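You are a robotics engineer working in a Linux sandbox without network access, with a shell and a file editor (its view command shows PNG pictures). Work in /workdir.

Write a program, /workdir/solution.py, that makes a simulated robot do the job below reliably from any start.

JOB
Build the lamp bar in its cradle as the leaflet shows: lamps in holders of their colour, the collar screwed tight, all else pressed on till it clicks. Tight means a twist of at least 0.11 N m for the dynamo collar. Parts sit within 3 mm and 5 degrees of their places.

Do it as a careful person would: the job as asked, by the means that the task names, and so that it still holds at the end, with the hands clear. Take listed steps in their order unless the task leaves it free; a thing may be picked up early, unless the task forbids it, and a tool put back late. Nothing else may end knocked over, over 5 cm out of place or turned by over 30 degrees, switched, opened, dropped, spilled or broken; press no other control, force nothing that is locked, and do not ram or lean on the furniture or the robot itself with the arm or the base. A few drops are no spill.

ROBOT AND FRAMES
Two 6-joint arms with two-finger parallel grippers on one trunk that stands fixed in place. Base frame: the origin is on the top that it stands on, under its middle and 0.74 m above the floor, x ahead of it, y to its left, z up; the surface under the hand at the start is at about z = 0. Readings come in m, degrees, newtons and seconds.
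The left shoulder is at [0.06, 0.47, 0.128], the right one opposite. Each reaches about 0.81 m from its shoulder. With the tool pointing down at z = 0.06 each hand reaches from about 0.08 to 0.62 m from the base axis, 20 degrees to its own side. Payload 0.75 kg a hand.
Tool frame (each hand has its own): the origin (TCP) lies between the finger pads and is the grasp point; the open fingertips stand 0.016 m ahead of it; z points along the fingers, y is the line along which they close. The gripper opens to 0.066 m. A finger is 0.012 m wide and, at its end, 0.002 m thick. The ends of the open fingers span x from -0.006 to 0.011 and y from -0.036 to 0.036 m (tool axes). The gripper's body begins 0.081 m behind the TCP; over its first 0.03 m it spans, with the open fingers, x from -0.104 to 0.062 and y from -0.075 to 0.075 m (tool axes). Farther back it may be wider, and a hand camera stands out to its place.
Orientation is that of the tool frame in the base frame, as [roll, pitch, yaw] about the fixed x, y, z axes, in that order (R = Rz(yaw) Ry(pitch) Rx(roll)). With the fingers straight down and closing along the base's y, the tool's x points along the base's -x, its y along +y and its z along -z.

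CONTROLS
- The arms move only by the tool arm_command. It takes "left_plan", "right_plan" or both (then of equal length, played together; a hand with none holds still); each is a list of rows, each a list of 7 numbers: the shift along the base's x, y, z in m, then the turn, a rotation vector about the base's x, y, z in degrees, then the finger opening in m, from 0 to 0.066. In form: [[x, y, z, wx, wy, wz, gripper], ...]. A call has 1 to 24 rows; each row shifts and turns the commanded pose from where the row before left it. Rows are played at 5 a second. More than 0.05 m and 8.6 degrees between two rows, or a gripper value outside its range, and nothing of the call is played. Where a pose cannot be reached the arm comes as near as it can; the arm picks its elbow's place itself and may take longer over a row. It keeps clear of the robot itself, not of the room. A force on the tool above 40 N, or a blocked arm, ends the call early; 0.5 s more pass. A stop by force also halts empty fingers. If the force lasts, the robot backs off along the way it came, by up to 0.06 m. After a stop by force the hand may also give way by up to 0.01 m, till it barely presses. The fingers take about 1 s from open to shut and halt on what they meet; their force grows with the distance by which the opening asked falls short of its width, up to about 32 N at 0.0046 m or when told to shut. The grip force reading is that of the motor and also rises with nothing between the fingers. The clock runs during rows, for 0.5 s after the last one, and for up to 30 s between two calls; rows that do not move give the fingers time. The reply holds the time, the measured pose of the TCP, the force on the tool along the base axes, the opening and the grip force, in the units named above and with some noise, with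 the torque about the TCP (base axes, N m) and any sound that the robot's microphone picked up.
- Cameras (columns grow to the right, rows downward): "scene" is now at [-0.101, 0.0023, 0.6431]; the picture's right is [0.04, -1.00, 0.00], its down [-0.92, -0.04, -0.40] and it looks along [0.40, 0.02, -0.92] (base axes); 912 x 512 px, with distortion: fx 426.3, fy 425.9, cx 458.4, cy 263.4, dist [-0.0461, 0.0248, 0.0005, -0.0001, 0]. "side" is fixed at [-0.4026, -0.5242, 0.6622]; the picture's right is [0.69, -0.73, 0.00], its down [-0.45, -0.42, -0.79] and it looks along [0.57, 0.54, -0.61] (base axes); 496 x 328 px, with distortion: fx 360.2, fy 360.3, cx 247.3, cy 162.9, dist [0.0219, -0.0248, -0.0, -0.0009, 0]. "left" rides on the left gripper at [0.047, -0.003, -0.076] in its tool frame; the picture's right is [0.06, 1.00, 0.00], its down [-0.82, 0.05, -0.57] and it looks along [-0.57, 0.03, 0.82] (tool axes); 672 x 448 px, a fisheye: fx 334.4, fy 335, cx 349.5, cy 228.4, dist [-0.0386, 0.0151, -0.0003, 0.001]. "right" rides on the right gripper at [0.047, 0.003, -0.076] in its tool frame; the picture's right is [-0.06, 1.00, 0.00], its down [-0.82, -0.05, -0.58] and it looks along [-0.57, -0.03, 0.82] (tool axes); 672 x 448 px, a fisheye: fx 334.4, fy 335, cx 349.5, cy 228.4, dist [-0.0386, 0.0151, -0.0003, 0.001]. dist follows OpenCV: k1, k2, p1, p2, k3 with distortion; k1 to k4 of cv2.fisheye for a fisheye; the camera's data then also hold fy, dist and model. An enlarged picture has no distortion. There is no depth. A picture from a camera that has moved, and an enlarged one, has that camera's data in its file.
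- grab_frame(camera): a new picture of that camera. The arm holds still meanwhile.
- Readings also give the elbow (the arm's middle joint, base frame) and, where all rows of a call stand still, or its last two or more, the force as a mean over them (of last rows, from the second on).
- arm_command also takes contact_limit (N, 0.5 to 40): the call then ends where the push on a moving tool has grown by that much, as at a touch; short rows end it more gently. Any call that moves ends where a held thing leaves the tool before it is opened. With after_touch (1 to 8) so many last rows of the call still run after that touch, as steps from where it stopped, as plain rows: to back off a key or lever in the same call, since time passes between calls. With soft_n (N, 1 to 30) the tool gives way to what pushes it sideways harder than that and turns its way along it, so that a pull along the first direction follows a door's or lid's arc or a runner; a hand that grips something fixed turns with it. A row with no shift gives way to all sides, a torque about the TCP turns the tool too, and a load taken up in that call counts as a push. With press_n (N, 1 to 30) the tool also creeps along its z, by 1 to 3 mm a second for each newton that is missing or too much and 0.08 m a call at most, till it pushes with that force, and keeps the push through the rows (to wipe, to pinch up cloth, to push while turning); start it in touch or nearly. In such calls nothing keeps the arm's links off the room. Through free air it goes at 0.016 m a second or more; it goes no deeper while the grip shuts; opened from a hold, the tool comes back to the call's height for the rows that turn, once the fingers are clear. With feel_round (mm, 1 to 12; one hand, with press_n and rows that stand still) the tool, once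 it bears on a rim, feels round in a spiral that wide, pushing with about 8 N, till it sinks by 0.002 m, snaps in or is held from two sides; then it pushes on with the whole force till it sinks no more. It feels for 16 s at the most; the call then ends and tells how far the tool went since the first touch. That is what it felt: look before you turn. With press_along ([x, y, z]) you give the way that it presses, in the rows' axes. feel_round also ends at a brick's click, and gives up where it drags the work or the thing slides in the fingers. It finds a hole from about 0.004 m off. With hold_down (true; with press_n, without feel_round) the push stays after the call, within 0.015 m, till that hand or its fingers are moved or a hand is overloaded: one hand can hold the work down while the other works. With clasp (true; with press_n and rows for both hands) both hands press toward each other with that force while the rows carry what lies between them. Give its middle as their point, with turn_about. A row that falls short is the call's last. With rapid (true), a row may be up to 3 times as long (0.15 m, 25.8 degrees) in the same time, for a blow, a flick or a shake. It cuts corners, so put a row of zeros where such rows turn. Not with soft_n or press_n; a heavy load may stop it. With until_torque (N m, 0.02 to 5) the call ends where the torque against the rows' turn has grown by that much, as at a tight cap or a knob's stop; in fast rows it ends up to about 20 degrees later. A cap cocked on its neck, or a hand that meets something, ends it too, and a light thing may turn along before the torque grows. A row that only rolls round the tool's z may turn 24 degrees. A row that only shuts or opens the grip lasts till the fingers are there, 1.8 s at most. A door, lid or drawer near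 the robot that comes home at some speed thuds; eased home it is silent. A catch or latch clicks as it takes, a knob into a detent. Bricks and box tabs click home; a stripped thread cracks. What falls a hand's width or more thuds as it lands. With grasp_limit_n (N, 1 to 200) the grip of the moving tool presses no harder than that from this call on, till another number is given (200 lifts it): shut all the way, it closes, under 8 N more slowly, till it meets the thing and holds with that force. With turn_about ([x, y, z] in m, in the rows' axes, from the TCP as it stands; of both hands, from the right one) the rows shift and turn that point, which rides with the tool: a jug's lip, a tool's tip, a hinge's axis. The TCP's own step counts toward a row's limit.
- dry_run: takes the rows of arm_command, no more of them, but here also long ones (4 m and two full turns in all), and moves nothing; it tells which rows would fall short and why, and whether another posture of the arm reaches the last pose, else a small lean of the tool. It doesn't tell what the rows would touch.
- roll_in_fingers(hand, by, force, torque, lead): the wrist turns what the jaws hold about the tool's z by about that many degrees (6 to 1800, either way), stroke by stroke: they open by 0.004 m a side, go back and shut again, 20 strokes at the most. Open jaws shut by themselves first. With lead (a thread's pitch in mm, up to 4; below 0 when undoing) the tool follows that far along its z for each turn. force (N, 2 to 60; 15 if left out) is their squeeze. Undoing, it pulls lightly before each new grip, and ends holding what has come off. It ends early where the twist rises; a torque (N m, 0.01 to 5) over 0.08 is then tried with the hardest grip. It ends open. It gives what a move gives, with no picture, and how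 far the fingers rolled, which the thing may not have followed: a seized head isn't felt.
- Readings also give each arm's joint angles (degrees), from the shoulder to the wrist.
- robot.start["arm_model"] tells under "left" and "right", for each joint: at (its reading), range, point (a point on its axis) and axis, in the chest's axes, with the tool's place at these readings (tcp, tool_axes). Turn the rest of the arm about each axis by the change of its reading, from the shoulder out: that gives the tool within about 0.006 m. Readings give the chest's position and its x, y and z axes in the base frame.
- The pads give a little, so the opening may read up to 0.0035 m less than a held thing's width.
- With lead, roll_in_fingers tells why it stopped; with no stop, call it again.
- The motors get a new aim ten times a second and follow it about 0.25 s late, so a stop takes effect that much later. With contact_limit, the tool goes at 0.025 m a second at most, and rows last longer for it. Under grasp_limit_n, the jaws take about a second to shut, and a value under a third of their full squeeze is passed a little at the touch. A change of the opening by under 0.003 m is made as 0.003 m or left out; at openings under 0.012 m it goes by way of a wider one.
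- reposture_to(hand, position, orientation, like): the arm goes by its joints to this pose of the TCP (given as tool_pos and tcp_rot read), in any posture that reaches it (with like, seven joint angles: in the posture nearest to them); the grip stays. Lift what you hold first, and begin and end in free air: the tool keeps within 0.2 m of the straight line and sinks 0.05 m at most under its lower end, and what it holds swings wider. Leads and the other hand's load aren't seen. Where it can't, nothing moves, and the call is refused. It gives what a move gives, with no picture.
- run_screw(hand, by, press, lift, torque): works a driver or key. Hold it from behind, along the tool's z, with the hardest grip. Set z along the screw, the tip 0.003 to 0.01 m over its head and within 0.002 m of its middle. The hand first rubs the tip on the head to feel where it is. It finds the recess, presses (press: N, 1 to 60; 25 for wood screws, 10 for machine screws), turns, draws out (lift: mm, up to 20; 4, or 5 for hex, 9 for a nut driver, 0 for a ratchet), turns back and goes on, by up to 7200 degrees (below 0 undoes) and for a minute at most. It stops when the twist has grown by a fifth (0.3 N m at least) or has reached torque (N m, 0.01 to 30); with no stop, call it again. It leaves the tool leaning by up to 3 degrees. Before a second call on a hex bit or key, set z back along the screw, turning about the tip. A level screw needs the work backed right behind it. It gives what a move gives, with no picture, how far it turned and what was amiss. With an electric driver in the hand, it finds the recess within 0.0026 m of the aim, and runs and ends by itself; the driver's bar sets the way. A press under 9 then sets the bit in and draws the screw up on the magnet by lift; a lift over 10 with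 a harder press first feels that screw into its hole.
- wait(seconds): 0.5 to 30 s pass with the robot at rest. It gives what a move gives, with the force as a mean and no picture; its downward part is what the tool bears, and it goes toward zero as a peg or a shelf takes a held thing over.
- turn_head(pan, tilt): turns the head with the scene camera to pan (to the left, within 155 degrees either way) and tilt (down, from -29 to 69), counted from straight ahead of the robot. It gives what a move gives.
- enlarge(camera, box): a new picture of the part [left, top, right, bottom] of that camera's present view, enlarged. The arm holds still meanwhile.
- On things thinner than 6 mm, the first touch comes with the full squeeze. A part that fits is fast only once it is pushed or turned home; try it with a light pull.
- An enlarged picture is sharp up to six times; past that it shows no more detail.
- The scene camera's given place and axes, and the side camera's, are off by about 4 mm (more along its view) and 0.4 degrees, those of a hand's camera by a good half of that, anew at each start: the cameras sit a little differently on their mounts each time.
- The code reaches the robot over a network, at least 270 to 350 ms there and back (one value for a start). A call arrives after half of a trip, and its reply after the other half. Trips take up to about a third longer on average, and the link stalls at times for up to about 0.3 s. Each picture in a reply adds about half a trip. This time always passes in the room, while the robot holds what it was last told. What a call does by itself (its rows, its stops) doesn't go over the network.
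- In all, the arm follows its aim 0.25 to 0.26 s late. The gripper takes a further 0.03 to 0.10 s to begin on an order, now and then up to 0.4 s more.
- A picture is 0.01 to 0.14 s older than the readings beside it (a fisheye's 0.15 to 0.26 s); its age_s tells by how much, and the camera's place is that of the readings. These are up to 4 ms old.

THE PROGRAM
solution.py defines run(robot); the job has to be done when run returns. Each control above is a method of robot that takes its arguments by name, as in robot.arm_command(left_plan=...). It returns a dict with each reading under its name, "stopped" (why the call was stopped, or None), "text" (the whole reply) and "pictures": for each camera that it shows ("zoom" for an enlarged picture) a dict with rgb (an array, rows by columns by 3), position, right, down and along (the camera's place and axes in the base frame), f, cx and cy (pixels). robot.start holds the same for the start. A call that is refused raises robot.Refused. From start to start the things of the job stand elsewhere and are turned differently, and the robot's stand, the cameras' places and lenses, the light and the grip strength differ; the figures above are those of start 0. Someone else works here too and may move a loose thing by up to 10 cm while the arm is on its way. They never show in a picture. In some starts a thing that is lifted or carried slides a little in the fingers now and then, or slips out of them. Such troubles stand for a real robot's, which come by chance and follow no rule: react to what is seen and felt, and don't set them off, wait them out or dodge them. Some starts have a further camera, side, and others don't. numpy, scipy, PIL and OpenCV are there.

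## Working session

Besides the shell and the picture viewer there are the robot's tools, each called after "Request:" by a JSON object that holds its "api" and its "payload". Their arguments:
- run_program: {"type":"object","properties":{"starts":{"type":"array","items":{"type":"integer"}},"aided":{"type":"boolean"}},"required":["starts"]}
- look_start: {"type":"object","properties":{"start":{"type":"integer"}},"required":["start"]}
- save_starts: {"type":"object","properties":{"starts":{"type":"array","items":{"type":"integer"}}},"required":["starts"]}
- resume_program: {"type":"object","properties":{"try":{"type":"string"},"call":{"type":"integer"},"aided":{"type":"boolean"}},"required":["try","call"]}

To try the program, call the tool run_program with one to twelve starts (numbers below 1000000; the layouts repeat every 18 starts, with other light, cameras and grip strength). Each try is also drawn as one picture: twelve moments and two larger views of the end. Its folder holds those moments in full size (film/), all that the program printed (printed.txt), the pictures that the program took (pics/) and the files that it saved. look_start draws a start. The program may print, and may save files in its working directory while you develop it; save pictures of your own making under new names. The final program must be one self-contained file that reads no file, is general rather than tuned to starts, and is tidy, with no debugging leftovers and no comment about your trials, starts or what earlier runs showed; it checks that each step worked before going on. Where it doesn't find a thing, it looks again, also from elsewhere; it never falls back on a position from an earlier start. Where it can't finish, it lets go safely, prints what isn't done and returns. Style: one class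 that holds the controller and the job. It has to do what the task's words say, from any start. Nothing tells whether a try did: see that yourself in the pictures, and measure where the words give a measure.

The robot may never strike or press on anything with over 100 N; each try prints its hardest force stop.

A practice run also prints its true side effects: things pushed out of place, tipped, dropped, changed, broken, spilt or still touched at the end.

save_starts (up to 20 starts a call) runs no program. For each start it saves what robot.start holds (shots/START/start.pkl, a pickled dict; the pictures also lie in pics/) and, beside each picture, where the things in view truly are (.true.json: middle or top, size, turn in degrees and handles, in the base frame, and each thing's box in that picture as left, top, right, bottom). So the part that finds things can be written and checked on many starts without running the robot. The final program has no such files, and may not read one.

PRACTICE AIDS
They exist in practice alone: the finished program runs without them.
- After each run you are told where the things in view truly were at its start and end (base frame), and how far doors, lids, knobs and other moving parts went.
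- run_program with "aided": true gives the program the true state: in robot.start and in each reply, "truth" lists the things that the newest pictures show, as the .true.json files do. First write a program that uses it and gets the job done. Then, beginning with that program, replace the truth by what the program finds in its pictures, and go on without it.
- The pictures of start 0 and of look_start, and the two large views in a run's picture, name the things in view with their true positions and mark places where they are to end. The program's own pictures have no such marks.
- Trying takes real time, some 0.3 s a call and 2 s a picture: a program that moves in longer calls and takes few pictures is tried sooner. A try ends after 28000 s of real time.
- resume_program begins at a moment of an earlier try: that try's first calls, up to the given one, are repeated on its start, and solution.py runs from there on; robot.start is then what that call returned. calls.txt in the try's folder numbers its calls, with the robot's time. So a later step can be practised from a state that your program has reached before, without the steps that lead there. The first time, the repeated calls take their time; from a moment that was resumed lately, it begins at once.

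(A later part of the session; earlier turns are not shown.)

```bash
cd /workdir/dev; cat p3_vision.py p4_control.py
```

```text
# ---------------------------------------------------------------- pictures

# Hues as (log red/green, log blue/green), counted from the hue of the table top.
HUES = {"table": [(0, 0), (0.02, -0.15)], "wood": [(0.12, 0.07), (0.25, 0.03)], "grey": [(-0.14, 0.24)],
        "red": [(0.6, 0.12), (0.95, 0.1)], "green": [(-0.5, -0.15), (-0.8, -0.3)],
        "yellow": [(0.05, -0.5), (0.06, -0.95)], "orange": [(0.42, -0.35), (0.52, -0.7)], "blue": [(-0.4, 0.66)]}
KINDS_BY_COLOUR = {"red": ["red lamp", "cap"], "green": ["green lamp"], "yellow": ["yellow lamp"],
                   "orange": ["collar"], "blue": ["blinker"], "grey": ["lens", "dynamo", "propeller"]}


def project(view, local):
    """Pixels of points that are given in the camera's own frame."""
    flat = local[..., :2] / np.maximum(local[..., 2:], 1e-3)
    if view.model == "fisheye":
        off = norm(local[..., :2])[..., None] + 1e-12
        angle = np.arctan2(off, local[..., 2:])
        flat = local[..., :2] / off * angle * np.polyval([*view.dist[::-1], 1], angle ** 2)
    elif view.model == "radial":
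        k1, k2, p1, p2, k3 = view.dist
        square, x, y = np.minimum(dot(flat, flat), 4)[..., None], flat[..., :1], flat[..., 1:]
        skew = np.concatenate([2 * p1 * x * y + p2 * (square + 2 * x * x),
                               2 * p2 * x * y + p1 * (square + 2 * y * y)], -1)
        flat = flat * np.polyval([k3, k2, k1, 1], square) + skew
    return flat * view.focal + view.centre


def pixels(view, points):
    return project(view, (points - view.pose[:3, 3]) @ view.pose[:3, :3])


def lookup(image, spots):
    """The image's values at pixels (... x 2), zero outside of it."""
    flat = np.asarray(spots, np.float32).reshape(-1, 2)
    rows = np.resize(flat, (len(flat) // 1000 + 1, 1000, 2))
    values = cv2.remap(image, rows, None, cv2.INTER_LINEAR)
    return values.reshape(-1, *image.shape[2:])[:len(flat)].reshape(spots.shape[:-1] + image.shape[2:])


def log_colours(rgb):
    """Hue (two numbers) and brightness of each pixel."""
    red, green, blue = np.moveaxis(np.log(rgb + np.float32(10)), -1, 0)
    return np.stack([red - green, blue - green, (red + green + blue) / 3], -1)


def colour_maps(view, table_hue, grain):
    """For each colour of the shapes, how well each pixel matches it; grain is the pixels to a millimetre."""
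    tone = log_colours(cv2.GaussianBlur(view.rgb.astype(np.float32), (0, 0), max(0.5, 0.15 * grain)))
    first, second = tone[..., 0] - np.float32(table_hue[0]), tone[..., 1] - np.float32(table_hue[1])
    gaps = {name: np.min([np.hypot(first - a, second - b) for a, b in hues], 0) for name, hues in HUES.items()}
    nearest = np.min(list(gaps.values()), 0)
    maps = {name: np.exp((nearest - gap) * 25) for name, gap in gaps.items()}
    total = sum(maps.values())
    maps = {name: share / total for name, share in maps.items()}
    table = (maps["table"] > 0.7) & (view.free > 0)
    light = tone[..., 2] - (np.median(tone[..., 2][table]) if table.mean() > 0.05 else 4.75)
    maps["dark"] = (1 - ramp(light, -0.7, -0.4)) * (1 - maps["wood"])
    maps["board"] = maps["grey"] * (1 - ramp(light, 0, 0.2))
    maps["metal"] = maps["grey"] * ramp(light, -0.75, -0.5)
    maps["pale"] = maps["grey"] * ramp(light, -0.3, -0.1)
    window = (2 * int(14 * grain) + 1,) * 2
    around = cv2.blur(maps["pale"] * light, window) / (cv2.blur(maps["pale"], window) + 1e-4)
    brighter = ramp(light - around, -0.02, 0.12)
    maps["white"] = maps["pale"] * (0.4 + 0.6 * brighter)
    maps["glass"] = maps["grey"] * ramp(light, -0.55, -0.35) * (1 - 0.5 * brighter)
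    return {name: share.astype(np.float32) for name, share in maps.items()}


def cover(mask, view, points, margin=0, value=0):
    """Paints over the convex outline of points."""
    local = (points - view.pose[:3, 3]) @ view.pose[:3, :3]
    local = local[local[:, 2] > 0.02]
    if len(local) > 2:
        hull = cv2.convexHull(np.int32(np.clip(project(view, local), -9999, 9999).round()))
        cv2.fillConvexPoly(mask, hull, value)
        if margin >= 1:
            cv2.polylines(mask, [hull], True, value, 2 * int(margin))


def likeness(view, thing, poses, halo=1.5 * MM):
    """For each pose, how well the thing's colours show inside its outline and not around it (up to 1)."""
    local = inverse(view.pose) @ poses
    total = weights = 0
    for solid, spots in zip(thing.solids, thing.spots):
        points = carry(local, spots[:, :3])
        normals = spots[:, 3:] @ np.swapaxes(local[..., :3, :3], -1, -2)
        facing = -dot(normals, unit(points))
        inner, outer = project(view, points), project(view, points + halo * normals)
        front = np.maximum(facing, 0)
        inside = front * lookup(view.free, inner)
        beside = (abs(facing) < 0.3) * lookup(view.free, outer)
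        colour = view.maps[solid.colour]
        match = dot(inside, lookup(colour, inner)) / (inside.sum(-1) + 0.1 * front.sum(-1) + 1e-6) * 1.1
        spill = dot(beside, lookup(colour, outer)) / (beside.sum(-1) + 1)
        total, weights = total + solid.weight * (match - 0.6 * spill), weights + solid.weight
    return total / weights


def best_guess(merit, spread, first=600, rounds=5):
    """The steps, drawn within about the spread of zero, for which the merit is highest."""
    chance, spread = np.random.default_rng(1), np.asarray(spread, float)
    steps = chance.normal(size=(first, len(spread))) * spread
    steps[0] = 0
    for round_ in range(rounds + 1):
        merits = merit(steps) - 0.004 * dot(steps / (spread + 1e-9), steps / (spread + 1e-9))
        order = np.argsort(-merits)[:8]
        if round_ == rounds:
            return steps[order[0]], merits[order[0]]
        jitter = chance.normal(size=(112, len(spread))) * spread * 0.4 * 0.65 ** round_
        steps = np.vstack([steps[order], np.repeat(steps[order], 14, 0) + jitter])


def find_edges(view, local, thing, reach):
    """Pairs the thing's outline with the strongest edges within reach (pixels) across it."""
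    points, tangents, trust = outline(thing, inverse(local)[:3, 3])
    ahead = carry(local, points)
    spots = project(view, ahead)
    along = project(view, carry(local, points + 0.1 * MM * tangents)) - spots
    across = unit(along[:, ::-1] * [1, -1])
    offsets = np.linspace(-reach, reach, int(4 * reach) + 5)
    line = spots[:, None] + across[:, None] * offsets[:, None]
    seen = (lookup(view.free, line).min(1) > 0.99) & (ahead[:, 2] > 0.02)
    gap = across[:, None] * view.blur
    edge = norm(lookup(view.smooth, line + gap) - lookup(view.smooth, line - gap))
    peak = np.argmax((edge * np.exp(-0.5 * (offsets / reach) ** 2))[:, 1:-1], 1) + 1
    before, top, after = (edge[np.arange(len(peak)), peak + k] for k in (-1, 0, 1))
    found = seen & (top >= before) & (top >= after) & (top > 6)
    offset = offsets[peak] + (offsets[1] - offsets[0]) * (before - after) / np.minimum(
        2 * (before - 2 * top + after), -1e-6)
    weight = trust * np.minimum(top / 25, 1)
    return SimpleNamespace(points=points[found], spots=(spots + across * offset[:, None])[found],
                           across=across[found], weight=weight[found], seen=trust[seen].sum())


def fit_edges(sightings, spread, reaches, start=None):
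    """Adjusts numbers, each expected within its spread of zero, till outlines lie on the pictures' edges.

    sightings(numbers) lists (view, the thing's pose in the camera's frame, thing); reaches are in
    units of each view's blur. Gives the numbers, their information matrix and the share of the
    outlines that found an edge.
    """
    spread = np.asarray(spread, float)
    numbers = np.zeros(len(spread)) if start is None else start
    for reach in reaches:
        pairs = [find_edges(view, local, thing, reach * view.blur) for view, local, thing in sightings(numbers)]

        def misses(values):
            return np.concatenate([dot(project(view, carry(local, pair.points)) - pair.spots, pair.across) / view.blur
                                   for (view, local, _), pair in zip(sightings(values), pairs)])

        miss, trust = misses(numbers), np.concatenate([pair.weight for pair in pairs])
        slopes = np.stack([(misses(numbers + step) - miss) / 0.01 for step in np.diag(spread) * 0.01], -1)
        for scale in (0.5, 0.3, 0.2):
            weight = trust / (1 + (miss / (scale * reach)) ** 2) / max(0.6, 0.25 * reach) ** 2
            information = slopes.T @ (slopes * weight[:, None]) + np.eye(len(spread))
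            step = -np.linalg.solve(information, slopes.T @ (miss * weight) + numbers / spread)
            numbers, miss = numbers + step * spread, miss + slopes @ step
    share = trust[abs(miss) < 0.8].sum() / (sum(pair.seen for pair in pairs) + 5)
    return numbers, information / np.outer(spread, spread), share


def make_view(picture):
    """A picture with its camera, as read; free marks the pixels that nothing known hides."""
    axes = Rotation.from_matrix(np.column_stack([picture["right"], picture["down"], picture["along"]]))
    view = SimpleNamespace(
        rgb=picture["rgb"], model=picture.get("model"), dist=picture.get("dist"),
        focal=np.array([picture["f"], picture.get("fy", picture["f"])]),
        centre=np.array([picture["cx"], picture["cy"]]), read=frame(picture["position"], axes.as_rotvec()),
        free=np.ones(picture["rgb"].shape[:2], np.float32), blur=1.0)
    view.pose = view.read
    view.smooth = cv2.GaussianBlur(view.rgb.astype(np.float32), (0, 0), 0.8)
    return view


def floor_grid(spacing):
    """Points (rows x columns x 3) on the table's plane, all over the robot's surroundings."""
    x, y = np.meshgrid(np.arange(-0.12, 0.72, spacing), np.arange(-0.6, 0.6, spacing), indexing="ij")
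    return np.stack([x, y, 0 * x], -1)


def flat_steps(steps):
    """Poses from three numbers each: a shift along x and y and a turn about z."""
    return frame(steps * [1, 1, 0], steps * [0, 0, 1])


def on_level(view, pixel, height):
    """The point at a height that shows at a pixel."""
    def point(place):
        return np.append(place, height)

    ahead = view.pose[:3, 3] + view.pose[:3, 2] * (height - view.pose[2, 3]) / min(view.pose[2, 2], -0.3)
    return point(least_squares(lambda place: pixels(view, point(place)) - pixel, ahead[:2], x_scale=0.01).x)


def refine(views, kind, pose, shift, turn, reaches=(7, 5, 3, 2, 2)):
    """Lays a part's outline on its edges in the views; gives its pose and the share of it that fits."""
    thing = PARTS[kind]
    middle = pose @ frame(thing.middle)

    def placed(steps):
        return moved(middle, steps) @ frame(-thing.middle)

    steps, _, share = fit_edges(lambda steps: [(view, inverse(view.pose) @ placed(steps), thing) for view in views],
                                np.append(np.ones(3) * shift, np.ones(3) * turn), reaches)
    return placed(steps), share


# ---------------------------------------------------------------- the controller and the job

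# Where a hand looks from to calibrate its arm: a place beside the bar (for the left hand), then in degrees
# the heading that it leans toward (counted from its shoulder's), how far it leans, and its roll.
CALIBRATION_POSES = [(0.0, 0.14, 0.15, 0, 10, 0), (0.0, -0.06, 0.11, 0, 40, 0), (0.02, 0.08, 0.11, 70, 40, 20),
                     (0.06, 0.04, 0.12, 30, 20, 150), (0.07, 0.14, 0.11, -70, 40, -10),
                     (0.06, 0.18, 0.20, -20, 35, -150), (0.08, 0.15, 0.12, 140, 20, -70)]


HOVER = 0.035


class Trouble(Exception):
    """A step did not work out."""


class LampBarBuilder:
    PARKED = np.array([5, -15, 95, 0, 90, 0]) * DEG
    # Expected errors of an arm: its joints' zeros, its foot's pose and its camera's pose on the hand.
    ARM_SPREAD = np.array([2 * DEG] * 6 + [6 * MM, 6 * MM, 3 * MM] + [0.5 * DEG] * 3
                          + [2.2 * MM, 2.2 * MM, 3.5 * MM] + [0.25 * DEG] * 3)

    def __init__(self, robot):
        self.robot, self.reply = robot, robot.start
        self.wide = {name: make_view(robot.start["pictures"][name]) for name in ("scene", *SIDE)}
        self.mount = {hand: inverse(self.read_pose(hand)) @ self.wide[hand].read for hand in SIDE}
        self.aim = {hand: self.joints(hand) - joint_give(self.joints(hand))[0] for hand in SIDE}
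        self.opening = dict.fromkeys(SIDE, FULLY_OPEN)
        self.errors = {hand: np.zeros(18) for hand in SIDE}
        self.fixes = {hand: [] for hand in SIDE}
        self.scene_error, self.table_hue = np.eye(4), {}
        self.furniture, self.leaflet = {}, None
        self.loose, self.fitted, self.held = [], [], None

    # ------------------------------------------------------------ moving

    def call(self, control, **arguments):
        reply = getattr(self.robot, control)(**arguments)
        if "left_tool_pos" in reply:
            self.reply = reply
        return reply

    def joints(self, hand):
        return np.delete(self.reply[hand + "_joint angles"], 2) * DEG

    def read_pose(self, hand):
        turn = Rotation.from_euler("xyz", self.reply[hand + "_tcp_rot"], degrees=True)
        return frame(self.reply[hand + "_tool_pos"], turn.as_rotvec())

    @staticmethod
    def foot(hand, errors):
        return frame(SHOULDER[hand]) @ nudge(errors[6:12]) @ frame(-SHOULDER[hand])

    def true_pose(self, hand, joints, errors=None):
        """Where the tool truly is at these joint readings."""
        errors = self.errors[hand] if errors is None else errors
        return self.foot(hand, errors) @ tool_pose(hand, joints + errors[:6])

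    def postures(self, hand, tool):
        """The joint readings (... x 2 x 6) at which the tool truly has these poses."""
        return solve_arm(hand, inverse(self.foot(hand, self.errors[hand])) @ tool) - self.errors[hand][:6]

    def posture(self, hand, tool, like=None):
        """Of the postures for a tool pose, the one nearest to the given or the present one."""
        like = self.joints(hand) if like is None else like
        options = self.postures(hand, tool)
        if np.isnan(options).any():
            raise Trouble("a pose is out of reach")
        options = like + (options - like + np.pi) % (2 * np.pi) - np.pi
        return options[np.argmin(norm(options - like))]

    def tool(self, hand):
        """Where the tool truly is now."""
        joints = self.joints(hand)
        return self.true_pose(hand, joints) @ inverse(tool_pose(hand, joints)) @ self.read_pose(hand)

    def play(self, hand, rows, **options):
        rows = np.reshape(rows, (-1, 6))
        plan = np.column_stack([rows[:, :3], rows[:, 3:] / DEG, np.full(len(rows), self.opening[hand])]).tolist()
        for first in range(0, len(plan), 24):
            if self.call("arm_command", **{hand + "_plan": plan[first:first + 24]}, **options)["stopped"]:
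                break
        return self.reply["stopped"]

    def drive(self, hand, aims, pace=1.0, **options):
        """Takes the motors' aim through joint angles, in rows that use the given share of what a row may do."""
        aims = [self.aim[hand], *aims]
        fine = np.vstack([np.linspace(a, b, 40, endpoint=False) for a, b in zip(aims, aims[1:])] + aims[-1:])
        poses = tool_pose(hand, fine)
        steps = difference(poses[:-1], poses[1:])
        effort = np.max([norm(steps[:, :3]) / 0.042, norm(steps[:, 3:]) / (7.8 * DEG),
                         abs(np.diff(fine, axis=0)).max(1) / (10 * DEG)], 0) + 1e-9
        effort = np.append(0, np.cumsum(effort))
        marks = np.linspace(0, effort[-1], int(effort[-1] / pace) + 2)
        poses = tool_pose(hand, np.stack([np.interp(marks, effort, column) for column in fine.T], -1))
        self.aim[hand] = aims[-1]
        return self.play(hand, difference(poses[:-1], poses[1:]), **options)

    def follow(self, hand, postures, pace=1.0, free=True, **options):
        """Moves through postures, leading each joint by its sag and its friction.

        Where the arm is free at the end, its place there tells anew where the motors' aim lies.
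        """
        before = self.joints(hand)
        sag, stick = joint_give(before)
        lead, aims = np.clip(self.aim[hand] - (before - sag), -stick, stick), []
        for joints in postures:
            sag, stick = joint_give(joints)
            lead = np.clip(lead + 6 * (joints - before), -stick, stick)
            aims.append(joints - sag + lead)
            before = joints
        stopped = self.drive(hand, aims, pace, **options)
        if free or stopped:
            off = self.joints(hand) - postures[-1]
            self.aim[hand] = self.aim[hand] + off - 0.4 * np.clip(off, -0.25 * DEG, 0.25 * DEG)
        return stopped

    def line(self, hand, goal, pace=0.6, **options):
        """Moves the tool straight to a pose."""
        start, joints = self.tool(hand), self.joints(hand)
        step, postures = difference(start, goal), [self.posture(hand, start)]
        count = int(max(norm(step[:3]) / 0.015, norm(step[3:]) / (8 * DEG))) + 1
        for share in np.arange(1, count + 1) / count:
            postures.append(self.posture(hand, moved(start, share * step), postures[-1]))
        return self.follow(hand, np.array(postures[1:]) + joints - postures[0], pace, **options)

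    def miss(self, hand, goal, point=np.zeros(3)):
        """From where a point of the tool is to where it should be."""
        return (carry(goal, point[None]) - carry(self.tool(hand), point[None]))[0]

    def settle(self, hand, goal, tolerance=0.8 * MM, point=np.zeros(3), tries=6):
        """Corrects the tool's place till a point of it is within the tolerance; tells how far off it stays."""
        for _ in range(tries):
            if norm(self.miss(hand, goal, point)) < tolerance:
                break
            self.line(hand, goal)
        return norm(self.miss(hand, goal, point))

    def grip(self, hand, opening, **options):
        self.opening[hand] = float(np.clip(opening, 0, FULLY_OPEN))
        self.play(hand, np.zeros(6), **options)
        return self.reply[hand + "_gripper_width"]

    # ------------------------------------------------------------ keeping clear

    def surroundings(self, without=None):
        """Everything that stands about, as (shape, pose)."""
        return ([(FURNITURE[name], pose) for name, pose in self.furniture.items()] + [(LEAFLET, self.leaflet)]
                + [(PARTS[part.kind], part.pose) for part in self.loose + self.fitted if part is not without]
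                + self.robot_body())

    def gaps(self, points, things):
        """How far points are from the table, its ends and the things, up to a few centimetres."""
        inside = carry(inverse(self.furniture["bar"]), points)
        gaps = np.min([points[..., 2], TABLE[0, 0] - inside[..., 0], TABLE[0, 1] + 0.01 - abs(inside[..., 1])], 0)
        for thing, pose in things:
            corners = carry(pose, thing.hull)
            low, high = corners.min(0) - 0.03, corners.max(0) + 0.03
            near = (points[..., 2] < high[2]) & (points[..., 0] > low[0]) & (points[..., 0] < high[0])
            near &= (points[..., 1] > low[1]) & (points[..., 1] < high[1])
            if near.any():
                gaps[near] = np.minimum(gaps[near], thing.gap((points[near] - pose[:3, 3]) @ pose[:3, :3]))
        return gaps

    def clearance(self, hand, postures, opening, things, load=None):
        """For each posture, the least room that the arm has to spare; its bulkier parts need more."""
        points = hand_points(round(opening, 3))
        needs = 9 * MM * ramp(-points[:, 2], 0, 0.08)
        if load is not None:
            points, needs = np.vstack([points, load]), np.append(needs, np.zeros(len(load)))
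        elbow, wrist, tool = arm_links(hand, postures + self.errors[hand][:6])
        forearm = elbow[:, None] + (wrist - elbow)[:, None] * np.linspace(0, 1, 8)[:, None]
        gaps = self.gaps(np.concatenate([carry(self.foot(hand, self.errors[hand]) @ tool, points), forearm], 1), things)
        return (gaps - np.append(needs, np.full(8, 0.028))).min(1)

    def route(self, hand, start, goal, opening, load=None):
        """Postures that lead from one to another with room to spare, or None."""
        def raised(joints, rise):
            tool, postures = self.true_pose(hand, joints), [joints]
            for height in np.arange(0.02, rise + MM, 0.02):
                postures.append(self.posture(hand, shifted(tool, height * EZ), postures[-1]))
            return postures

        things = self.surroundings()
        ends = self.clearance(hand, np.array([start, goal]), opening, things, load)
        for by_home in False, True:
            for rise in 0, 0.04, 0.08, 0.14, 0.2:
                try:
                    up, down = raised(start, rise), raised(goal, rise)[::-1]
                except Trouble:
                    break
                middle = (up[-1] + down[0]) / 2
                corners = up + [np.concatenate([middle[:1], self.PARKED[1:3], middle[3:]])] * by_home + down
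                path = np.vstack([np.linspace(a, b, int(abs(b - a).max() / (3 * DEG)) + 1, endpoint=False)
                                  for a, b in zip(corners, corners[1:])] + [goal])
                away = norm(self.true_pose(hand, path)[:, None, :3, 3] - self.true_pose(hand, path[[0, -1]])[:, :3, 3])
                wanted = np.minimum(0.02, (ends - 2 * MM + 0.2 * away).min(1))
                if (self.clearance(hand, path, opening, things, load) > wanted).all() and joint_room(path).min() > 0:
                    return corners[1:]
        return None

    def travel(self, hand, goal):
        """Takes an arm to a posture by a clear way."""
        load = self.held and self.held.hand == hand and carry(self.held.in_hand, PARTS[self.held.kind].cloud)
        width = max(self.opening[hand], self.reply[hand + "_gripper_width"])
        for _ in range(3):
            path = self.route(hand, self.joints(hand), goal, width, load if self.held else None)
            if path is None:
                raise Trouble("no clear way for the arm")
            if self.follow(hand, path):
                raise Trouble("the arm was stopped on its way")
            if abs(self.joints(hand) - goal).max() < 4 * DEG:
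                return
        raise Trouble("the arm does not get there")

    def park(self, hand):
        if abs(self.joints(hand) - self.PARKED).max() > 4 * DEG:
            self.travel(hand, self.PARKED)
```

```bash
cd /workdir/dev; cat p5_seeing.py p6_plan.py
```

```text
    # ------------------------------------------------------------ looking

    def camera_error(self, camera):
        """What turns a camera's pose as it is read into its true one."""
        if camera == "scene":
            return self.scene_error
        read = self.read_pose(camera) @ self.mount[camera]
        return self.tool(camera) @ self.mount[camera] @ nudge(self.errors[camera][12:]) @ inverse(read)

    def camera_now(self, camera):
        """The camera's wide view as it stands now, without a new picture."""
        wide = self.wide[camera]
        if camera in SIDE:
            wide.read = self.read_pose(camera) @ self.mount[camera]
        wide.pose = self.camera_error(camera) @ wide.read
        return wide

    def look(self, camera, target=None, width=0.2):
        """A new picture; with a target, an enlarged one that takes in about that width around it."""
        if target is None:
            view = make_view(self.call("grab_frame", camera=camera)["pictures"][camera])
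            self.wide[camera] = view
        else:
            wide = self.camera_now(camera)
            size = np.array(wide.rgb.shape[1::-1])
            share = np.clip(width / norm(target - wide.pose[:3, 3]) * wide.focal[0] / size[0], 1 / 6, 0.9)
            corner = np.clip(pixels(wide, target) - share * size / 2, 0, size * (1 - share))
            box = [int(value) for value in (*corner, *(corner + share * size))]
            view = make_view(self.call("enlarge", camera=camera, box=box)["pictures"]["zoom"])
        view.camera, view.pose = camera, self.camera_error(camera) @ view.read
        self.mask_robot(view)
        if camera not in self.table_hue:
            self.table_hue[camera] = self.learn_table_hue(view)
        distance = view.pose[2, 3] / max(-view.pose[2, 2], 0.5) if target is None else norm(target - view.pose[:3, 3])
        view.grain = view.focal[0] / distance * MM
        view.maps = colour_maps(view, self.table_hue[camera], view.grain)
        return view

    def mask_robot(self, view):
        for hand in SIDE:
            tool, margin = self.tool(hand), 0.012 if view.camera == hand else 0.003
            for piece in hand_pieces(self.reply[hand + "_gripper_width"])[5 if view.camera == hand else 0:]:
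                cover(view.free, view, carry(tool, piece_points(piece, 0.01)), margin * view.focal[0])
            if view.camera != hand:
                elbow, wrist, _ = arm_links(hand, self.joints(hand) + self.errors[hand][:6])
                ball = 0.035 * np.vstack([circle(8), EZ, -EZ])
                for start, end in (SHOULDER[hand], elbow), (elbow, wrist):
                    cover(view.free, view, np.vstack([start + ball, end + ball]))
        for thing, pose in self.robot_body():
            for solid in thing.solids:
                cover(view.free, view, carry(pose, solid.rims[:, :3]))

    @staticmethod
    def robot_body():
        return [(TRUNK, np.eye(4))] + [(ARM_FOOT, frame(SHOULDER[hand] * [1, 1, 0])) for hand in SIDE]

    @staticmethod
    def learn_table_hue(view):
        spots = pixels(view, floor_grid(0.01)[15:-15, 20:-20])
        tones = lookup(log_colours(cv2.blur(view.rgb, (3, 3))), spots)[lookup(view.free, spots) > 0.99]
        hue = np.median(tones[:, :2], 0)
        for _ in range(3):
            hue = np.median(tones[norm(tones[:, :2] - hue) < 0.08, :2], 0)
        return hue

    # ------------------------------------------------------------ the workplace

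    def find_bar(self, view):
        """The bar's pose, roughly, from the row of its coloured holders."""
        grid = floor_grid(2 * MM) + HOLDER_Z * MM * EZ
        spots = pixels(view, grid)
        plan = {name: cv2.blur(lookup(view.maps[name] * view.free, spots), (5, 5))
                for name in ("red", "green", "yellow", "pale")}
        options = []
        for heading in np.arange(-45, 46) * DEG:
            score = sum(np.roll(plan[colour], np.int32(np.round([y * np.sin(heading) / 2, -y * np.cos(heading) / 2])),
                                (0, 1)) for y, colour in HOLDERS + [(0, "pale")])
            score = cv2.blur(score, (3, 3))
            options.append((score.max(), heading, *grid.reshape(-1, 3)[score.argmax(), :2]))
        score, heading, x, y = max(options)
        if score < 3:
            raise Trouble("the bar is not to be seen")
        return frame((x, y, 0), heading * EZ)

    def find_racks(self, view):
        """The racks' poses, roughly, from the dark wood beside the cradle."""
        grid = floor_grid(4 * MM) + 6 * MM * EZ
        wood = view.maps["wood"] * view.free
        cover(wood, view, carry(self.furniture["bar"], FURNITURE["bar"].hull), 2)
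        patch = np.stack(np.meshgrid(*[np.arange(-40, 41) * 4 * MM] * 2, [3 * MM], indexing="ij"), -1)[:, :, 0]
        for name in "lamp rack", "plug rack":
            plan, options = lookup(wood, pixels(view, grid)), []
            for heading in np.arange(-90, 90, 3) * DEG:
                gap = FURNITURE[name].solids[0].gap(carry(turned(EZ, -heading), patch))
                score = cv2.filter2D(plan, -1, np.float32((gap < 0) - 0.5 * (gap > 0) * (gap < 0.012)))
                options.append((score.max(), heading, *grid.reshape(-1, 3)[score.argmax(), :2]))
            _, heading, x, y = max(options)
            self.furniture[name] = frame((x, y, 0), heading * EZ)
            cover(wood, view, carry(self.furniture[name], FURNITURE[name].hull), 1)

    def find_leaflet(self, view):
        """The leaflet's pose from where its foot ends the table's hue."""
        def poses(steps):
            return self.furniture["bar"] @ frame(0.25 * EX) @ flat_steps(steps) @ LEAFLET_LEAN

        def merit(steps):
            shows = [lookup(view.maps["table"], pixels(view, carry(poses(steps), points))).mean(-1)
                     for points in (border * [1, 1 + 2 * reach, 1] - reach * 0.42 * EZ for reach in (0.01, 0.03))]
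            hidden = lookup(view.maps["table"], pixels(view, carry(poses(steps), border * [1, 0.98, 1] + 0.004 * EZ)))
            return np.mean(shows, 0) - hidden.mean(-1)

        border = np.vstack([np.linspace(-0.21 * EY, 0.21 * EY, 30)]
                           + [np.linspace(0 * EZ, 0.1 * EZ, 12) + side * 0.21 * EY for side in (1, -1)])
        self.leaflet = poses(best_guess(merit, (0.02, 0.02, 4 * DEG), first=3000)[0])

    def fit_furniture(self, views, with_camera):
        """Lays the outlines of the racks, and with the camera's own error also the bar's, on the pictures."""
        names = list(FURNITURE)

        def sightings(numbers):
            error = moved(self.wide["scene"].pose, numbers[:6]) @ inverse(self.wide["scene"].pose)
            return [(view, inverse(error @ view.pose) @ self.furniture[name] @ flat_steps(steps), FURNITURE[name])
                    for view in views for name, steps in zip(names, numbers[6:].reshape(-1, 3))]

        spread = np.array([4 * MM, 4 * MM, 7 * MM] + [0.4 * DEG] * 3 + [10 * MM, 10 * MM, 3 * DEG] * 3)
        spread[:9] *= 1 if with_camera else 1e-4
        numbers = fit_edges(sightings, spread, (12, 9, 6, 4, 3, 2))[0]
        for name, steps in zip(names, numbers[6:].reshape(-1, 3)):
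            self.furniture[name] = self.furniture[name] @ flat_steps(steps)
        error = moved(self.wide["scene"].pose, numbers[:6]) @ inverse(self.wide["scene"].pose)
        self.scene_error = error @ self.scene_error
        for view in views + [self.wide["scene"]]:
            view.pose = self.scene_error @ view.read

    def map_workplace(self):
        """Finds the bar, the racks and the leaflet, and calibrates the head's camera on them."""
        view = self.look("scene")
        self.furniture["bar"] = self.find_bar(view)
        self.find_racks(view)
        self.fit_furniture([self.look("scene", (self.furniture["bar"] @ [x, y, 0, 1])[:3], 0.36)
                            for x in (0.0, 0.13) for y in (0.16, -0.12)], with_camera=True)
        self.find_leaflet(view)

    # ------------------------------------------------------------ calibrating the arms

    def locate_camera(self, hand):
        """Measures a hand camera's true pose on the furniture, and with it learns the arm's errors anew."""
        view, joints = self.look(hand), self.joints(hand)
        doubt = np.array([6 * MM] * 3 + [2.5 * DEG] * 3) / (1 + len(self.fixes[hand])) ** 0.7
        bar = self.furniture["bar"]
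        rough = best_guess(lambda steps: likeness(view, SOCKETS, view.pose @ inverse(view.pose @ nudge(steps)) @ bar),
                           doubt, first=2000)[0]

        def sightings(steps):
            return [(view, inverse(view.pose @ nudge(steps)) @ pose, FURNITURE[name])
                    for name, pose in self.furniture.items()]

        steps, information, share = fit_edges(sightings, 3 * doubt, (8, 6, 4, 3, 2, 2), rough)
        if share < 0.3:
            return False
        scatter = np.linalg.inv(information) + np.diag([0.25 * MM] * 3 + [0.06 * DEG] * 3) ** 2
        slack = inverse(tool_pose(hand, joints)) @ self.read_pose(hand)
        self.fixes[hand].append((joints, slack, view.pose @ nudge(steps), np.linalg.cholesky(np.linalg.inv(scatter)).T))
        self.learn_errors(hand)
        return True

    def learn_errors(self, hand):
        joints, slack, seen, weights = map(np.array, zip(*self.fixes[hand]))

        def misses(scaled):
            errors = scaled * self.ARM_SPREAD
            camera = self.true_pose(hand, joints, errors) @ slack @ self.mount[hand] @ nudge(errors[12:])
            return np.append(weights @ difference(np.eye(4), inverse(seen) @ camera)[..., None], scaled)

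        fit = least_squares(misses, self.errors[hand] / self.ARM_SPREAD, loss="soft_l1", f_scale=2.5)
        self.errors[hand] = fit.x * self.ARM_SPREAD

    def calibrate_arm(self, hand):
        """Looks at the furniture from postures that differ in every joint."""
        side = -SIDE[hand]
        for x, y, z, heading, lean, roll in CALIBRATION_POSES:
            place = (self.furniture["bar"] @ [x, side * y, z, 1])[:3]
            tool = leaning(place, bearing(SHOULDER[hand] - place) + side * heading * DEG, lean * DEG, side * roll * DEG)
            joints = self.postures(hand, tool)[0]
            if joint_room(joints) > 2 * DEG and self.clearance(hand, joints[None], 0.066, self.surroundings()) > 0.02:
                with suppress(Trouble):
                    self.travel(hand, joints)
                    self.locate_camera(hand)
        self.park(hand)
        if len(self.fixes[hand]) < 4:
            raise Trouble(f"the {hand} arm could not be calibrated")

    # ------------------------------------------------------------ finding the parts

    def come_to_rest(self, thing, pose, eye):
        """Slides a pose along the line of sight till the thing rests on the table or the furniture."""
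        sight = unit(eye - (pose @ [*thing.middle, 1])[:3])
        poses = shifted(pose, np.outer(np.arange(-0.02, 0.045, 0.5 * MM), sight))
        furniture = [(FURNITURE[name], place) for name, place in self.furniture.items()]
        points = carry(poses, thing.cloud)
        clear = (self.gaps(points, furniture).min(1) > -1.2 * MM) & (points[..., 2].min(1) > -0.25 * MM)
        return poses[np.argmax(clear)] if clear.any() else pose

    def match(self, view, spot, kind):
        """The resting pose in which a kind of part best explains what shows near a spot, and how well."""
        thing, eye = PARTS[kind], view.pose[:3, 3]
        centred, options = frame(-thing.middle), []
        for tilt, roll in RESTS[kind]:
            rest = turned(EY, tilt * DEG) @ turned(EZ, roll * DEG) @ centred
            height = -carry(rest, thing.hull)[:, 2].min()
            place = spot + (eye - spot) * (height - spot[2]) / (eye[2] - spot[2])
            for heading in (0, np.pi / 2, np.pi, -np.pi / 2) if tilt == 90 or kind == "cap" else (0,):
                def poses(steps):
                    return (frame(place) @ flat_steps(steps[..., :3] + [0, 0, heading])
                            @ turned(EY, steps[..., 3]) @ rest)

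                steps, merit = best_guess(lambda steps: likeness(view, thing, poses(steps)),
                                          (5 * MM, 5 * MM, 40 * DEG, 6 * DEG), first=200, rounds=3)
                options.append((merit, poses(steps)))
        options.sort(key=lambda option: -option[0])
        results = []
        for merit, pose in options[:3]:
            if merit > options[0][0] - 0.15:
                pose = self.come_to_rest(thing, pose, eye)
                pose, share = refine([view], kind, pose, (2 * MM, 2 * MM, 1 * MM), 6 * DEG)
                results.append((likeness(view, thing, pose) + share, self.come_to_rest(thing, pose, eye)))
        return max(results, key=lambda result: result[0])

    def unexplained(self, view):
        """For each colour, where it shows on the table though nothing known is there."""
        open_ = np.zeros_like(view.free)
        cover(open_, view, carry(self.furniture["bar"], np.linspace(TABLE, np.roll(TABLE, 1, 0), 20).reshape(-1, 3) * 0.96),
              value=1)
        open_ *= view.free
        cover(open_, view, carry(self.leaflet, LEAFLET.hull), 2 * view.grain)
        known = [(SOCKETS, self.furniture["bar"])] + [(PARTS[part.kind], part.pose) for part in self.loose + self.fitted]
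        for thing, pose in known:
            for solid in thing.solids:
                cover(open_, view, carry(pose, solid.skin[:, :3]), 2.5 * view.grain)
        off_board = np.ones_like(open_)
        cover(off_board, view, carry(self.furniture["bar"], FURNITURE["bar"].solids[1].rims[:, :3]), 3 * view.grain)
        shown = {**view.maps, "grey": view.maps["grey"] * np.maximum(off_board, view.maps["white"] > 0.8)}
        return {colour: np.uint8(shown[colour] * open_ > 0.5) for colour in KINDS_BY_COLOUR}

    def survey(self, view=None):
        """Brings the list of loose parts up to date: drops those that are gone and identifies new ones."""
        view = view or self.look("scene")
        self.loose = [part for part in self.loose if not self.is_gone(view, part)]
        closeups, tried = [], np.ones(view.free.shape, np.uint8)
        for _ in range(32):
            masks = self.unexplained(view)
            depths = {colour: cv2.distanceTransform(mask * tried, cv2.DIST_L2, 3) for colour, mask in masks.items()}
            colour = max(depths, key=lambda name: depths[name].max())
            if depths[colour].max() < max(3.5 * view.grain, 1.5):
                break
            row, column = np.unravel_index(depths[colour].argmax(), tried.shape)
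            labels = cv2.connectedComponents(masks[colour])[1]
            blob = np.argwhere(labels == labels[row, column])[:, ::-1]
            near = blob[norm(blob - [column, row]) < 18 * view.grain]
            options = []
            for kind in KINDS_BY_COLOUR[colour]:
                if kind != "propeller" or np.ptp(blob, axis=0).max() > 70 * view.grain:
                    spot = on_level(view, (blob if kind == "propeller" else near).mean(0), 0.012)
                    closeup = self.closeup(closeups, spot, 0.085 if kind == "propeller" else 0.04)
                    options.append((*self.match(closeup, spot, kind), kind, closeup))
            merit, pose, kind, closeup = max(options, key=lambda option: option[0])
            cv2.circle(tried, (int(column), int(row)), int(6 * view.grain), 0, -1)
            if merit > 0.75:
                self.loose.append(SimpleNamespace(kind=kind, pose=pose, merit=merit, seen=closeup,
                                                  shows=likeness(view, PARTS[kind], pose)))
            else:
                tried[tuple((blob if np.ptp(blob, axis=0).max() > 170 * view.grain else near).T[::-1])] = 0
        for closeup in closeups:
            closeup.maps = None

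    def closeup(self, closeups, spot, radius):
        """An enlarged picture from the head that takes in a spot; one of those given, if it does."""
        for view in closeups:
            if lookup(np.ones_like(view.free), pixels(view, spot + radius * circle(8))).min() > 0.99:
                return view
        closeups.append(self.look("scene", spot, max(0.26, 3.8 * radius)))
        return closeups[-1]

    @staticmethod
    def is_gone(view, part):
        thing = PARTS[part.kind]
        in_view = lookup(view.free, pixels(view, carry(part.pose, thing.cloud))).mean() > 0.8
        return in_view and likeness(view, thing, part.pose) < part.shows - 0.2

    # ------------------------------------------------------------ planning

    @staticmethod
    def pinch_width(kind, grasp):
        across = abs(grasp[1, 1]) > 0.7 or kind != "blinker"
        return (PINCH[kind][2] if across else 14) * MM

    def grasps(self, kind, pose, things, to_fit):
        """Ways to pinch a part where it rests, as (cost, the tool's pose in the part's frame)."""
        low, high, _ = np.array(PINCH[kind]) * MM
        up = pose[2, :3]
        if abs(up[2]) < 0.7:
            headings, leans = bearing(up) + np.array([0, -15, 15]) * DEG, [40, 45, 52, 60, 75, 90, 105, 120, 135]
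        else:
            headings, leans = np.arange(12) * 30 * DEG, np.array([0, 25, 45]) if up[2] > 0 else [180, 155, 135]
        if kind == "blinker":
            headings = np.unique(np.round(headings / (90 * DEG)) % 4) * 90 * DEG
        heights, depths = np.meshgrid(np.arange(low + MM, high + 4 * MM, MM), np.arange(0, 0.021, MM))
        axis = np.outer(np.arange(low + MM / 2, high, MM), EZ)
        found = []
        for heading, lean in product(headings, leans):
            if to_fit and lean > 60:
                continue
            grasps = (frame(np.outer(heights, EZ)) @ leaning((0, 0, 0), heading, lean * DEG, 0)
                      @ frame(np.outer(depths - FINGERTIP, EZ)))
            x, _, z = np.moveaxis(carry(inverse(grasps), axis), -1, 0)
            touches = ramp(np.minimum(FINGERTIP - z, 5 * MM + 0.32 * (FINGERTIP - z) - abs(x)), 0, 2.5 * MM)
            width = self.pinch_width(kind, grasps[0])
            tips = carry(grasps, np.array(list(product((-5 * MM, 6 * MM), (-width / 2, width / 2), [FINGERTIP]))))
            room = self.gaps(carry(pose, tips), things).min(1)
            fine = (room > 1.0 * MM) & (tips[..., 2].min(1) > (low + 1.5 * MM if to_fit or kind == "lens" else -1))
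            cost = (4 / (touches.sum(1) + 0.1) + 0.3 * (1 - ramp(room, 0, 2.5 * MM)) + 20 * abs(depths.ravel() - 0.007)
                    + 0.2 * to_fit * (1 - ramp(tips[..., 2].min(1) - low, 0, 4 * MM)))
            best = np.argmin(np.where(fine, cost, np.inf))
            if fine[best] and touches[best].sum() > 2:
                skew = abs((pose @ grasps[best])[2, 1])
                found += [(cost[best] + 2 * skew, grasps[best] @ turned(EZ, roll)) for roll in (0, np.pi)]
        return found

    def reach(self, hand, tools, openings, things, press=False):
        """For tool poses that are come at from above: the cost (inf if not possible) and posture of each."""
        postures = self.postures(hand, tools)
        above = self.postures(hand, shifted(tools, HOVER * EZ))
        room = np.minimum(joint_room(postures), joint_room(above))
        postures = np.nan_to_num(postures)
        cost = (2 * (1 - ramp(room, 2 * DEG, 15 * DEG)) + 0.6 * (1 - ramp(abs(postures[..., 4]), 5 * DEG, 25 * DEG))
                + 0.15 * norm(postures[..., [3, 5]]) + 1.5 * (1 - ramp(postures[..., 2], 25 * DEG, 70 * DEG)))
        if press:
            cost += 60 * norm(joint_loads(hand, postures, np.zeros(3), -EZ) / STIFFNESS)
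        cost[(room < 3 * DEG) | (abs(np.nan_to_num(above) - postures).max(-1) > 40 * DEG)] = np.inf
        postures, cost = postures[np.arange(len(cost)), cost.argmin(1)], cost.min(1)
        fine = np.isfinite(cost)
        if fine.any():
            spare = np.min([self.clearance(hand, postures[fine], opening, things) for opening in openings], 0)
            raised = self.clearance(hand, self.postures_near(hand, shifted(tools[fine], 4 * MM * EZ), postures[fine]),
                                    max(openings), things)
            cost[fine] += np.where(spare > 0.3 * MM, 2 * (1 - ramp(raised, 0, 4.5 * MM)), np.inf)
        return cost, postures

    def postures_near(self, hand, tools, like):
        options = self.postures(hand, tools)
        return options[np.arange(len(like)), np.nan_to_num(norm(options - like[:, None]), nan=99).argmin(1)]

    def picks(self, kind, pose, things, to_fit, hands=SIDE):
        """Ways to pick a part up, the best first."""
        grasps, found = self.grasps(kind, pose, things, to_fit), []
        for hand, extra in product(hands, (0.016, 0.008) if grasps else ()):
            poses = np.array([grasp for _, grasp in grasps])
            width = max(self.pinch_width(kind, grasp) for grasp in poses)
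            costs, postures = self.reach(hand, pose @ poses, (width, width + extra), things)
            found += [SimpleNamespace(cost=cost + own + 0.5 * (extra < 0.01), hand=hand, grasp=grasp, posture=posture,
                                      opening=width + extra)
                      for cost, posture, (own, grasp) in zip(costs, postures, grasps) if np.isfinite(cost)]
        return sorted(found, key=lambda pick: pick.cost)

    def best_fit(self, kind, hand, grasp, seat, things):
        """The best way to bring a part so held to its seat: (cost, the part's pose there, posture)."""
        turns = np.array(FITTING_TURNS.get(kind, range(0, 360, 15))) * DEG
        poses, width = seat @ turned(EZ, turns), self.pinch_width(kind, grasp)
        costs, postures = self.reach(hand, poses @ grasp, (width + 0.008,), things, press=True)
        return costs.min(), poses[costs.argmin()], postures[costs.argmin()]

    def plan_direct(self, kind, pose, seat, things):
        """The best pick from which a part can go straight to its seat, or None."""
        best = None
        for pick in self.picks(kind, pose, things, to_fit=True):
            if best and pick.cost > best.cost:
                break
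            pick.cost += self.best_fit(kind, pick.hand, pick.grasp, seat, things)[0]
            if np.isfinite(pick.cost) and (best is None or pick.cost < best.cost):
                best = pick
        return best

    def seat(self, y, z):
        return self.furniture["bar"] @ frame((0, y * MM, z * MM))
```

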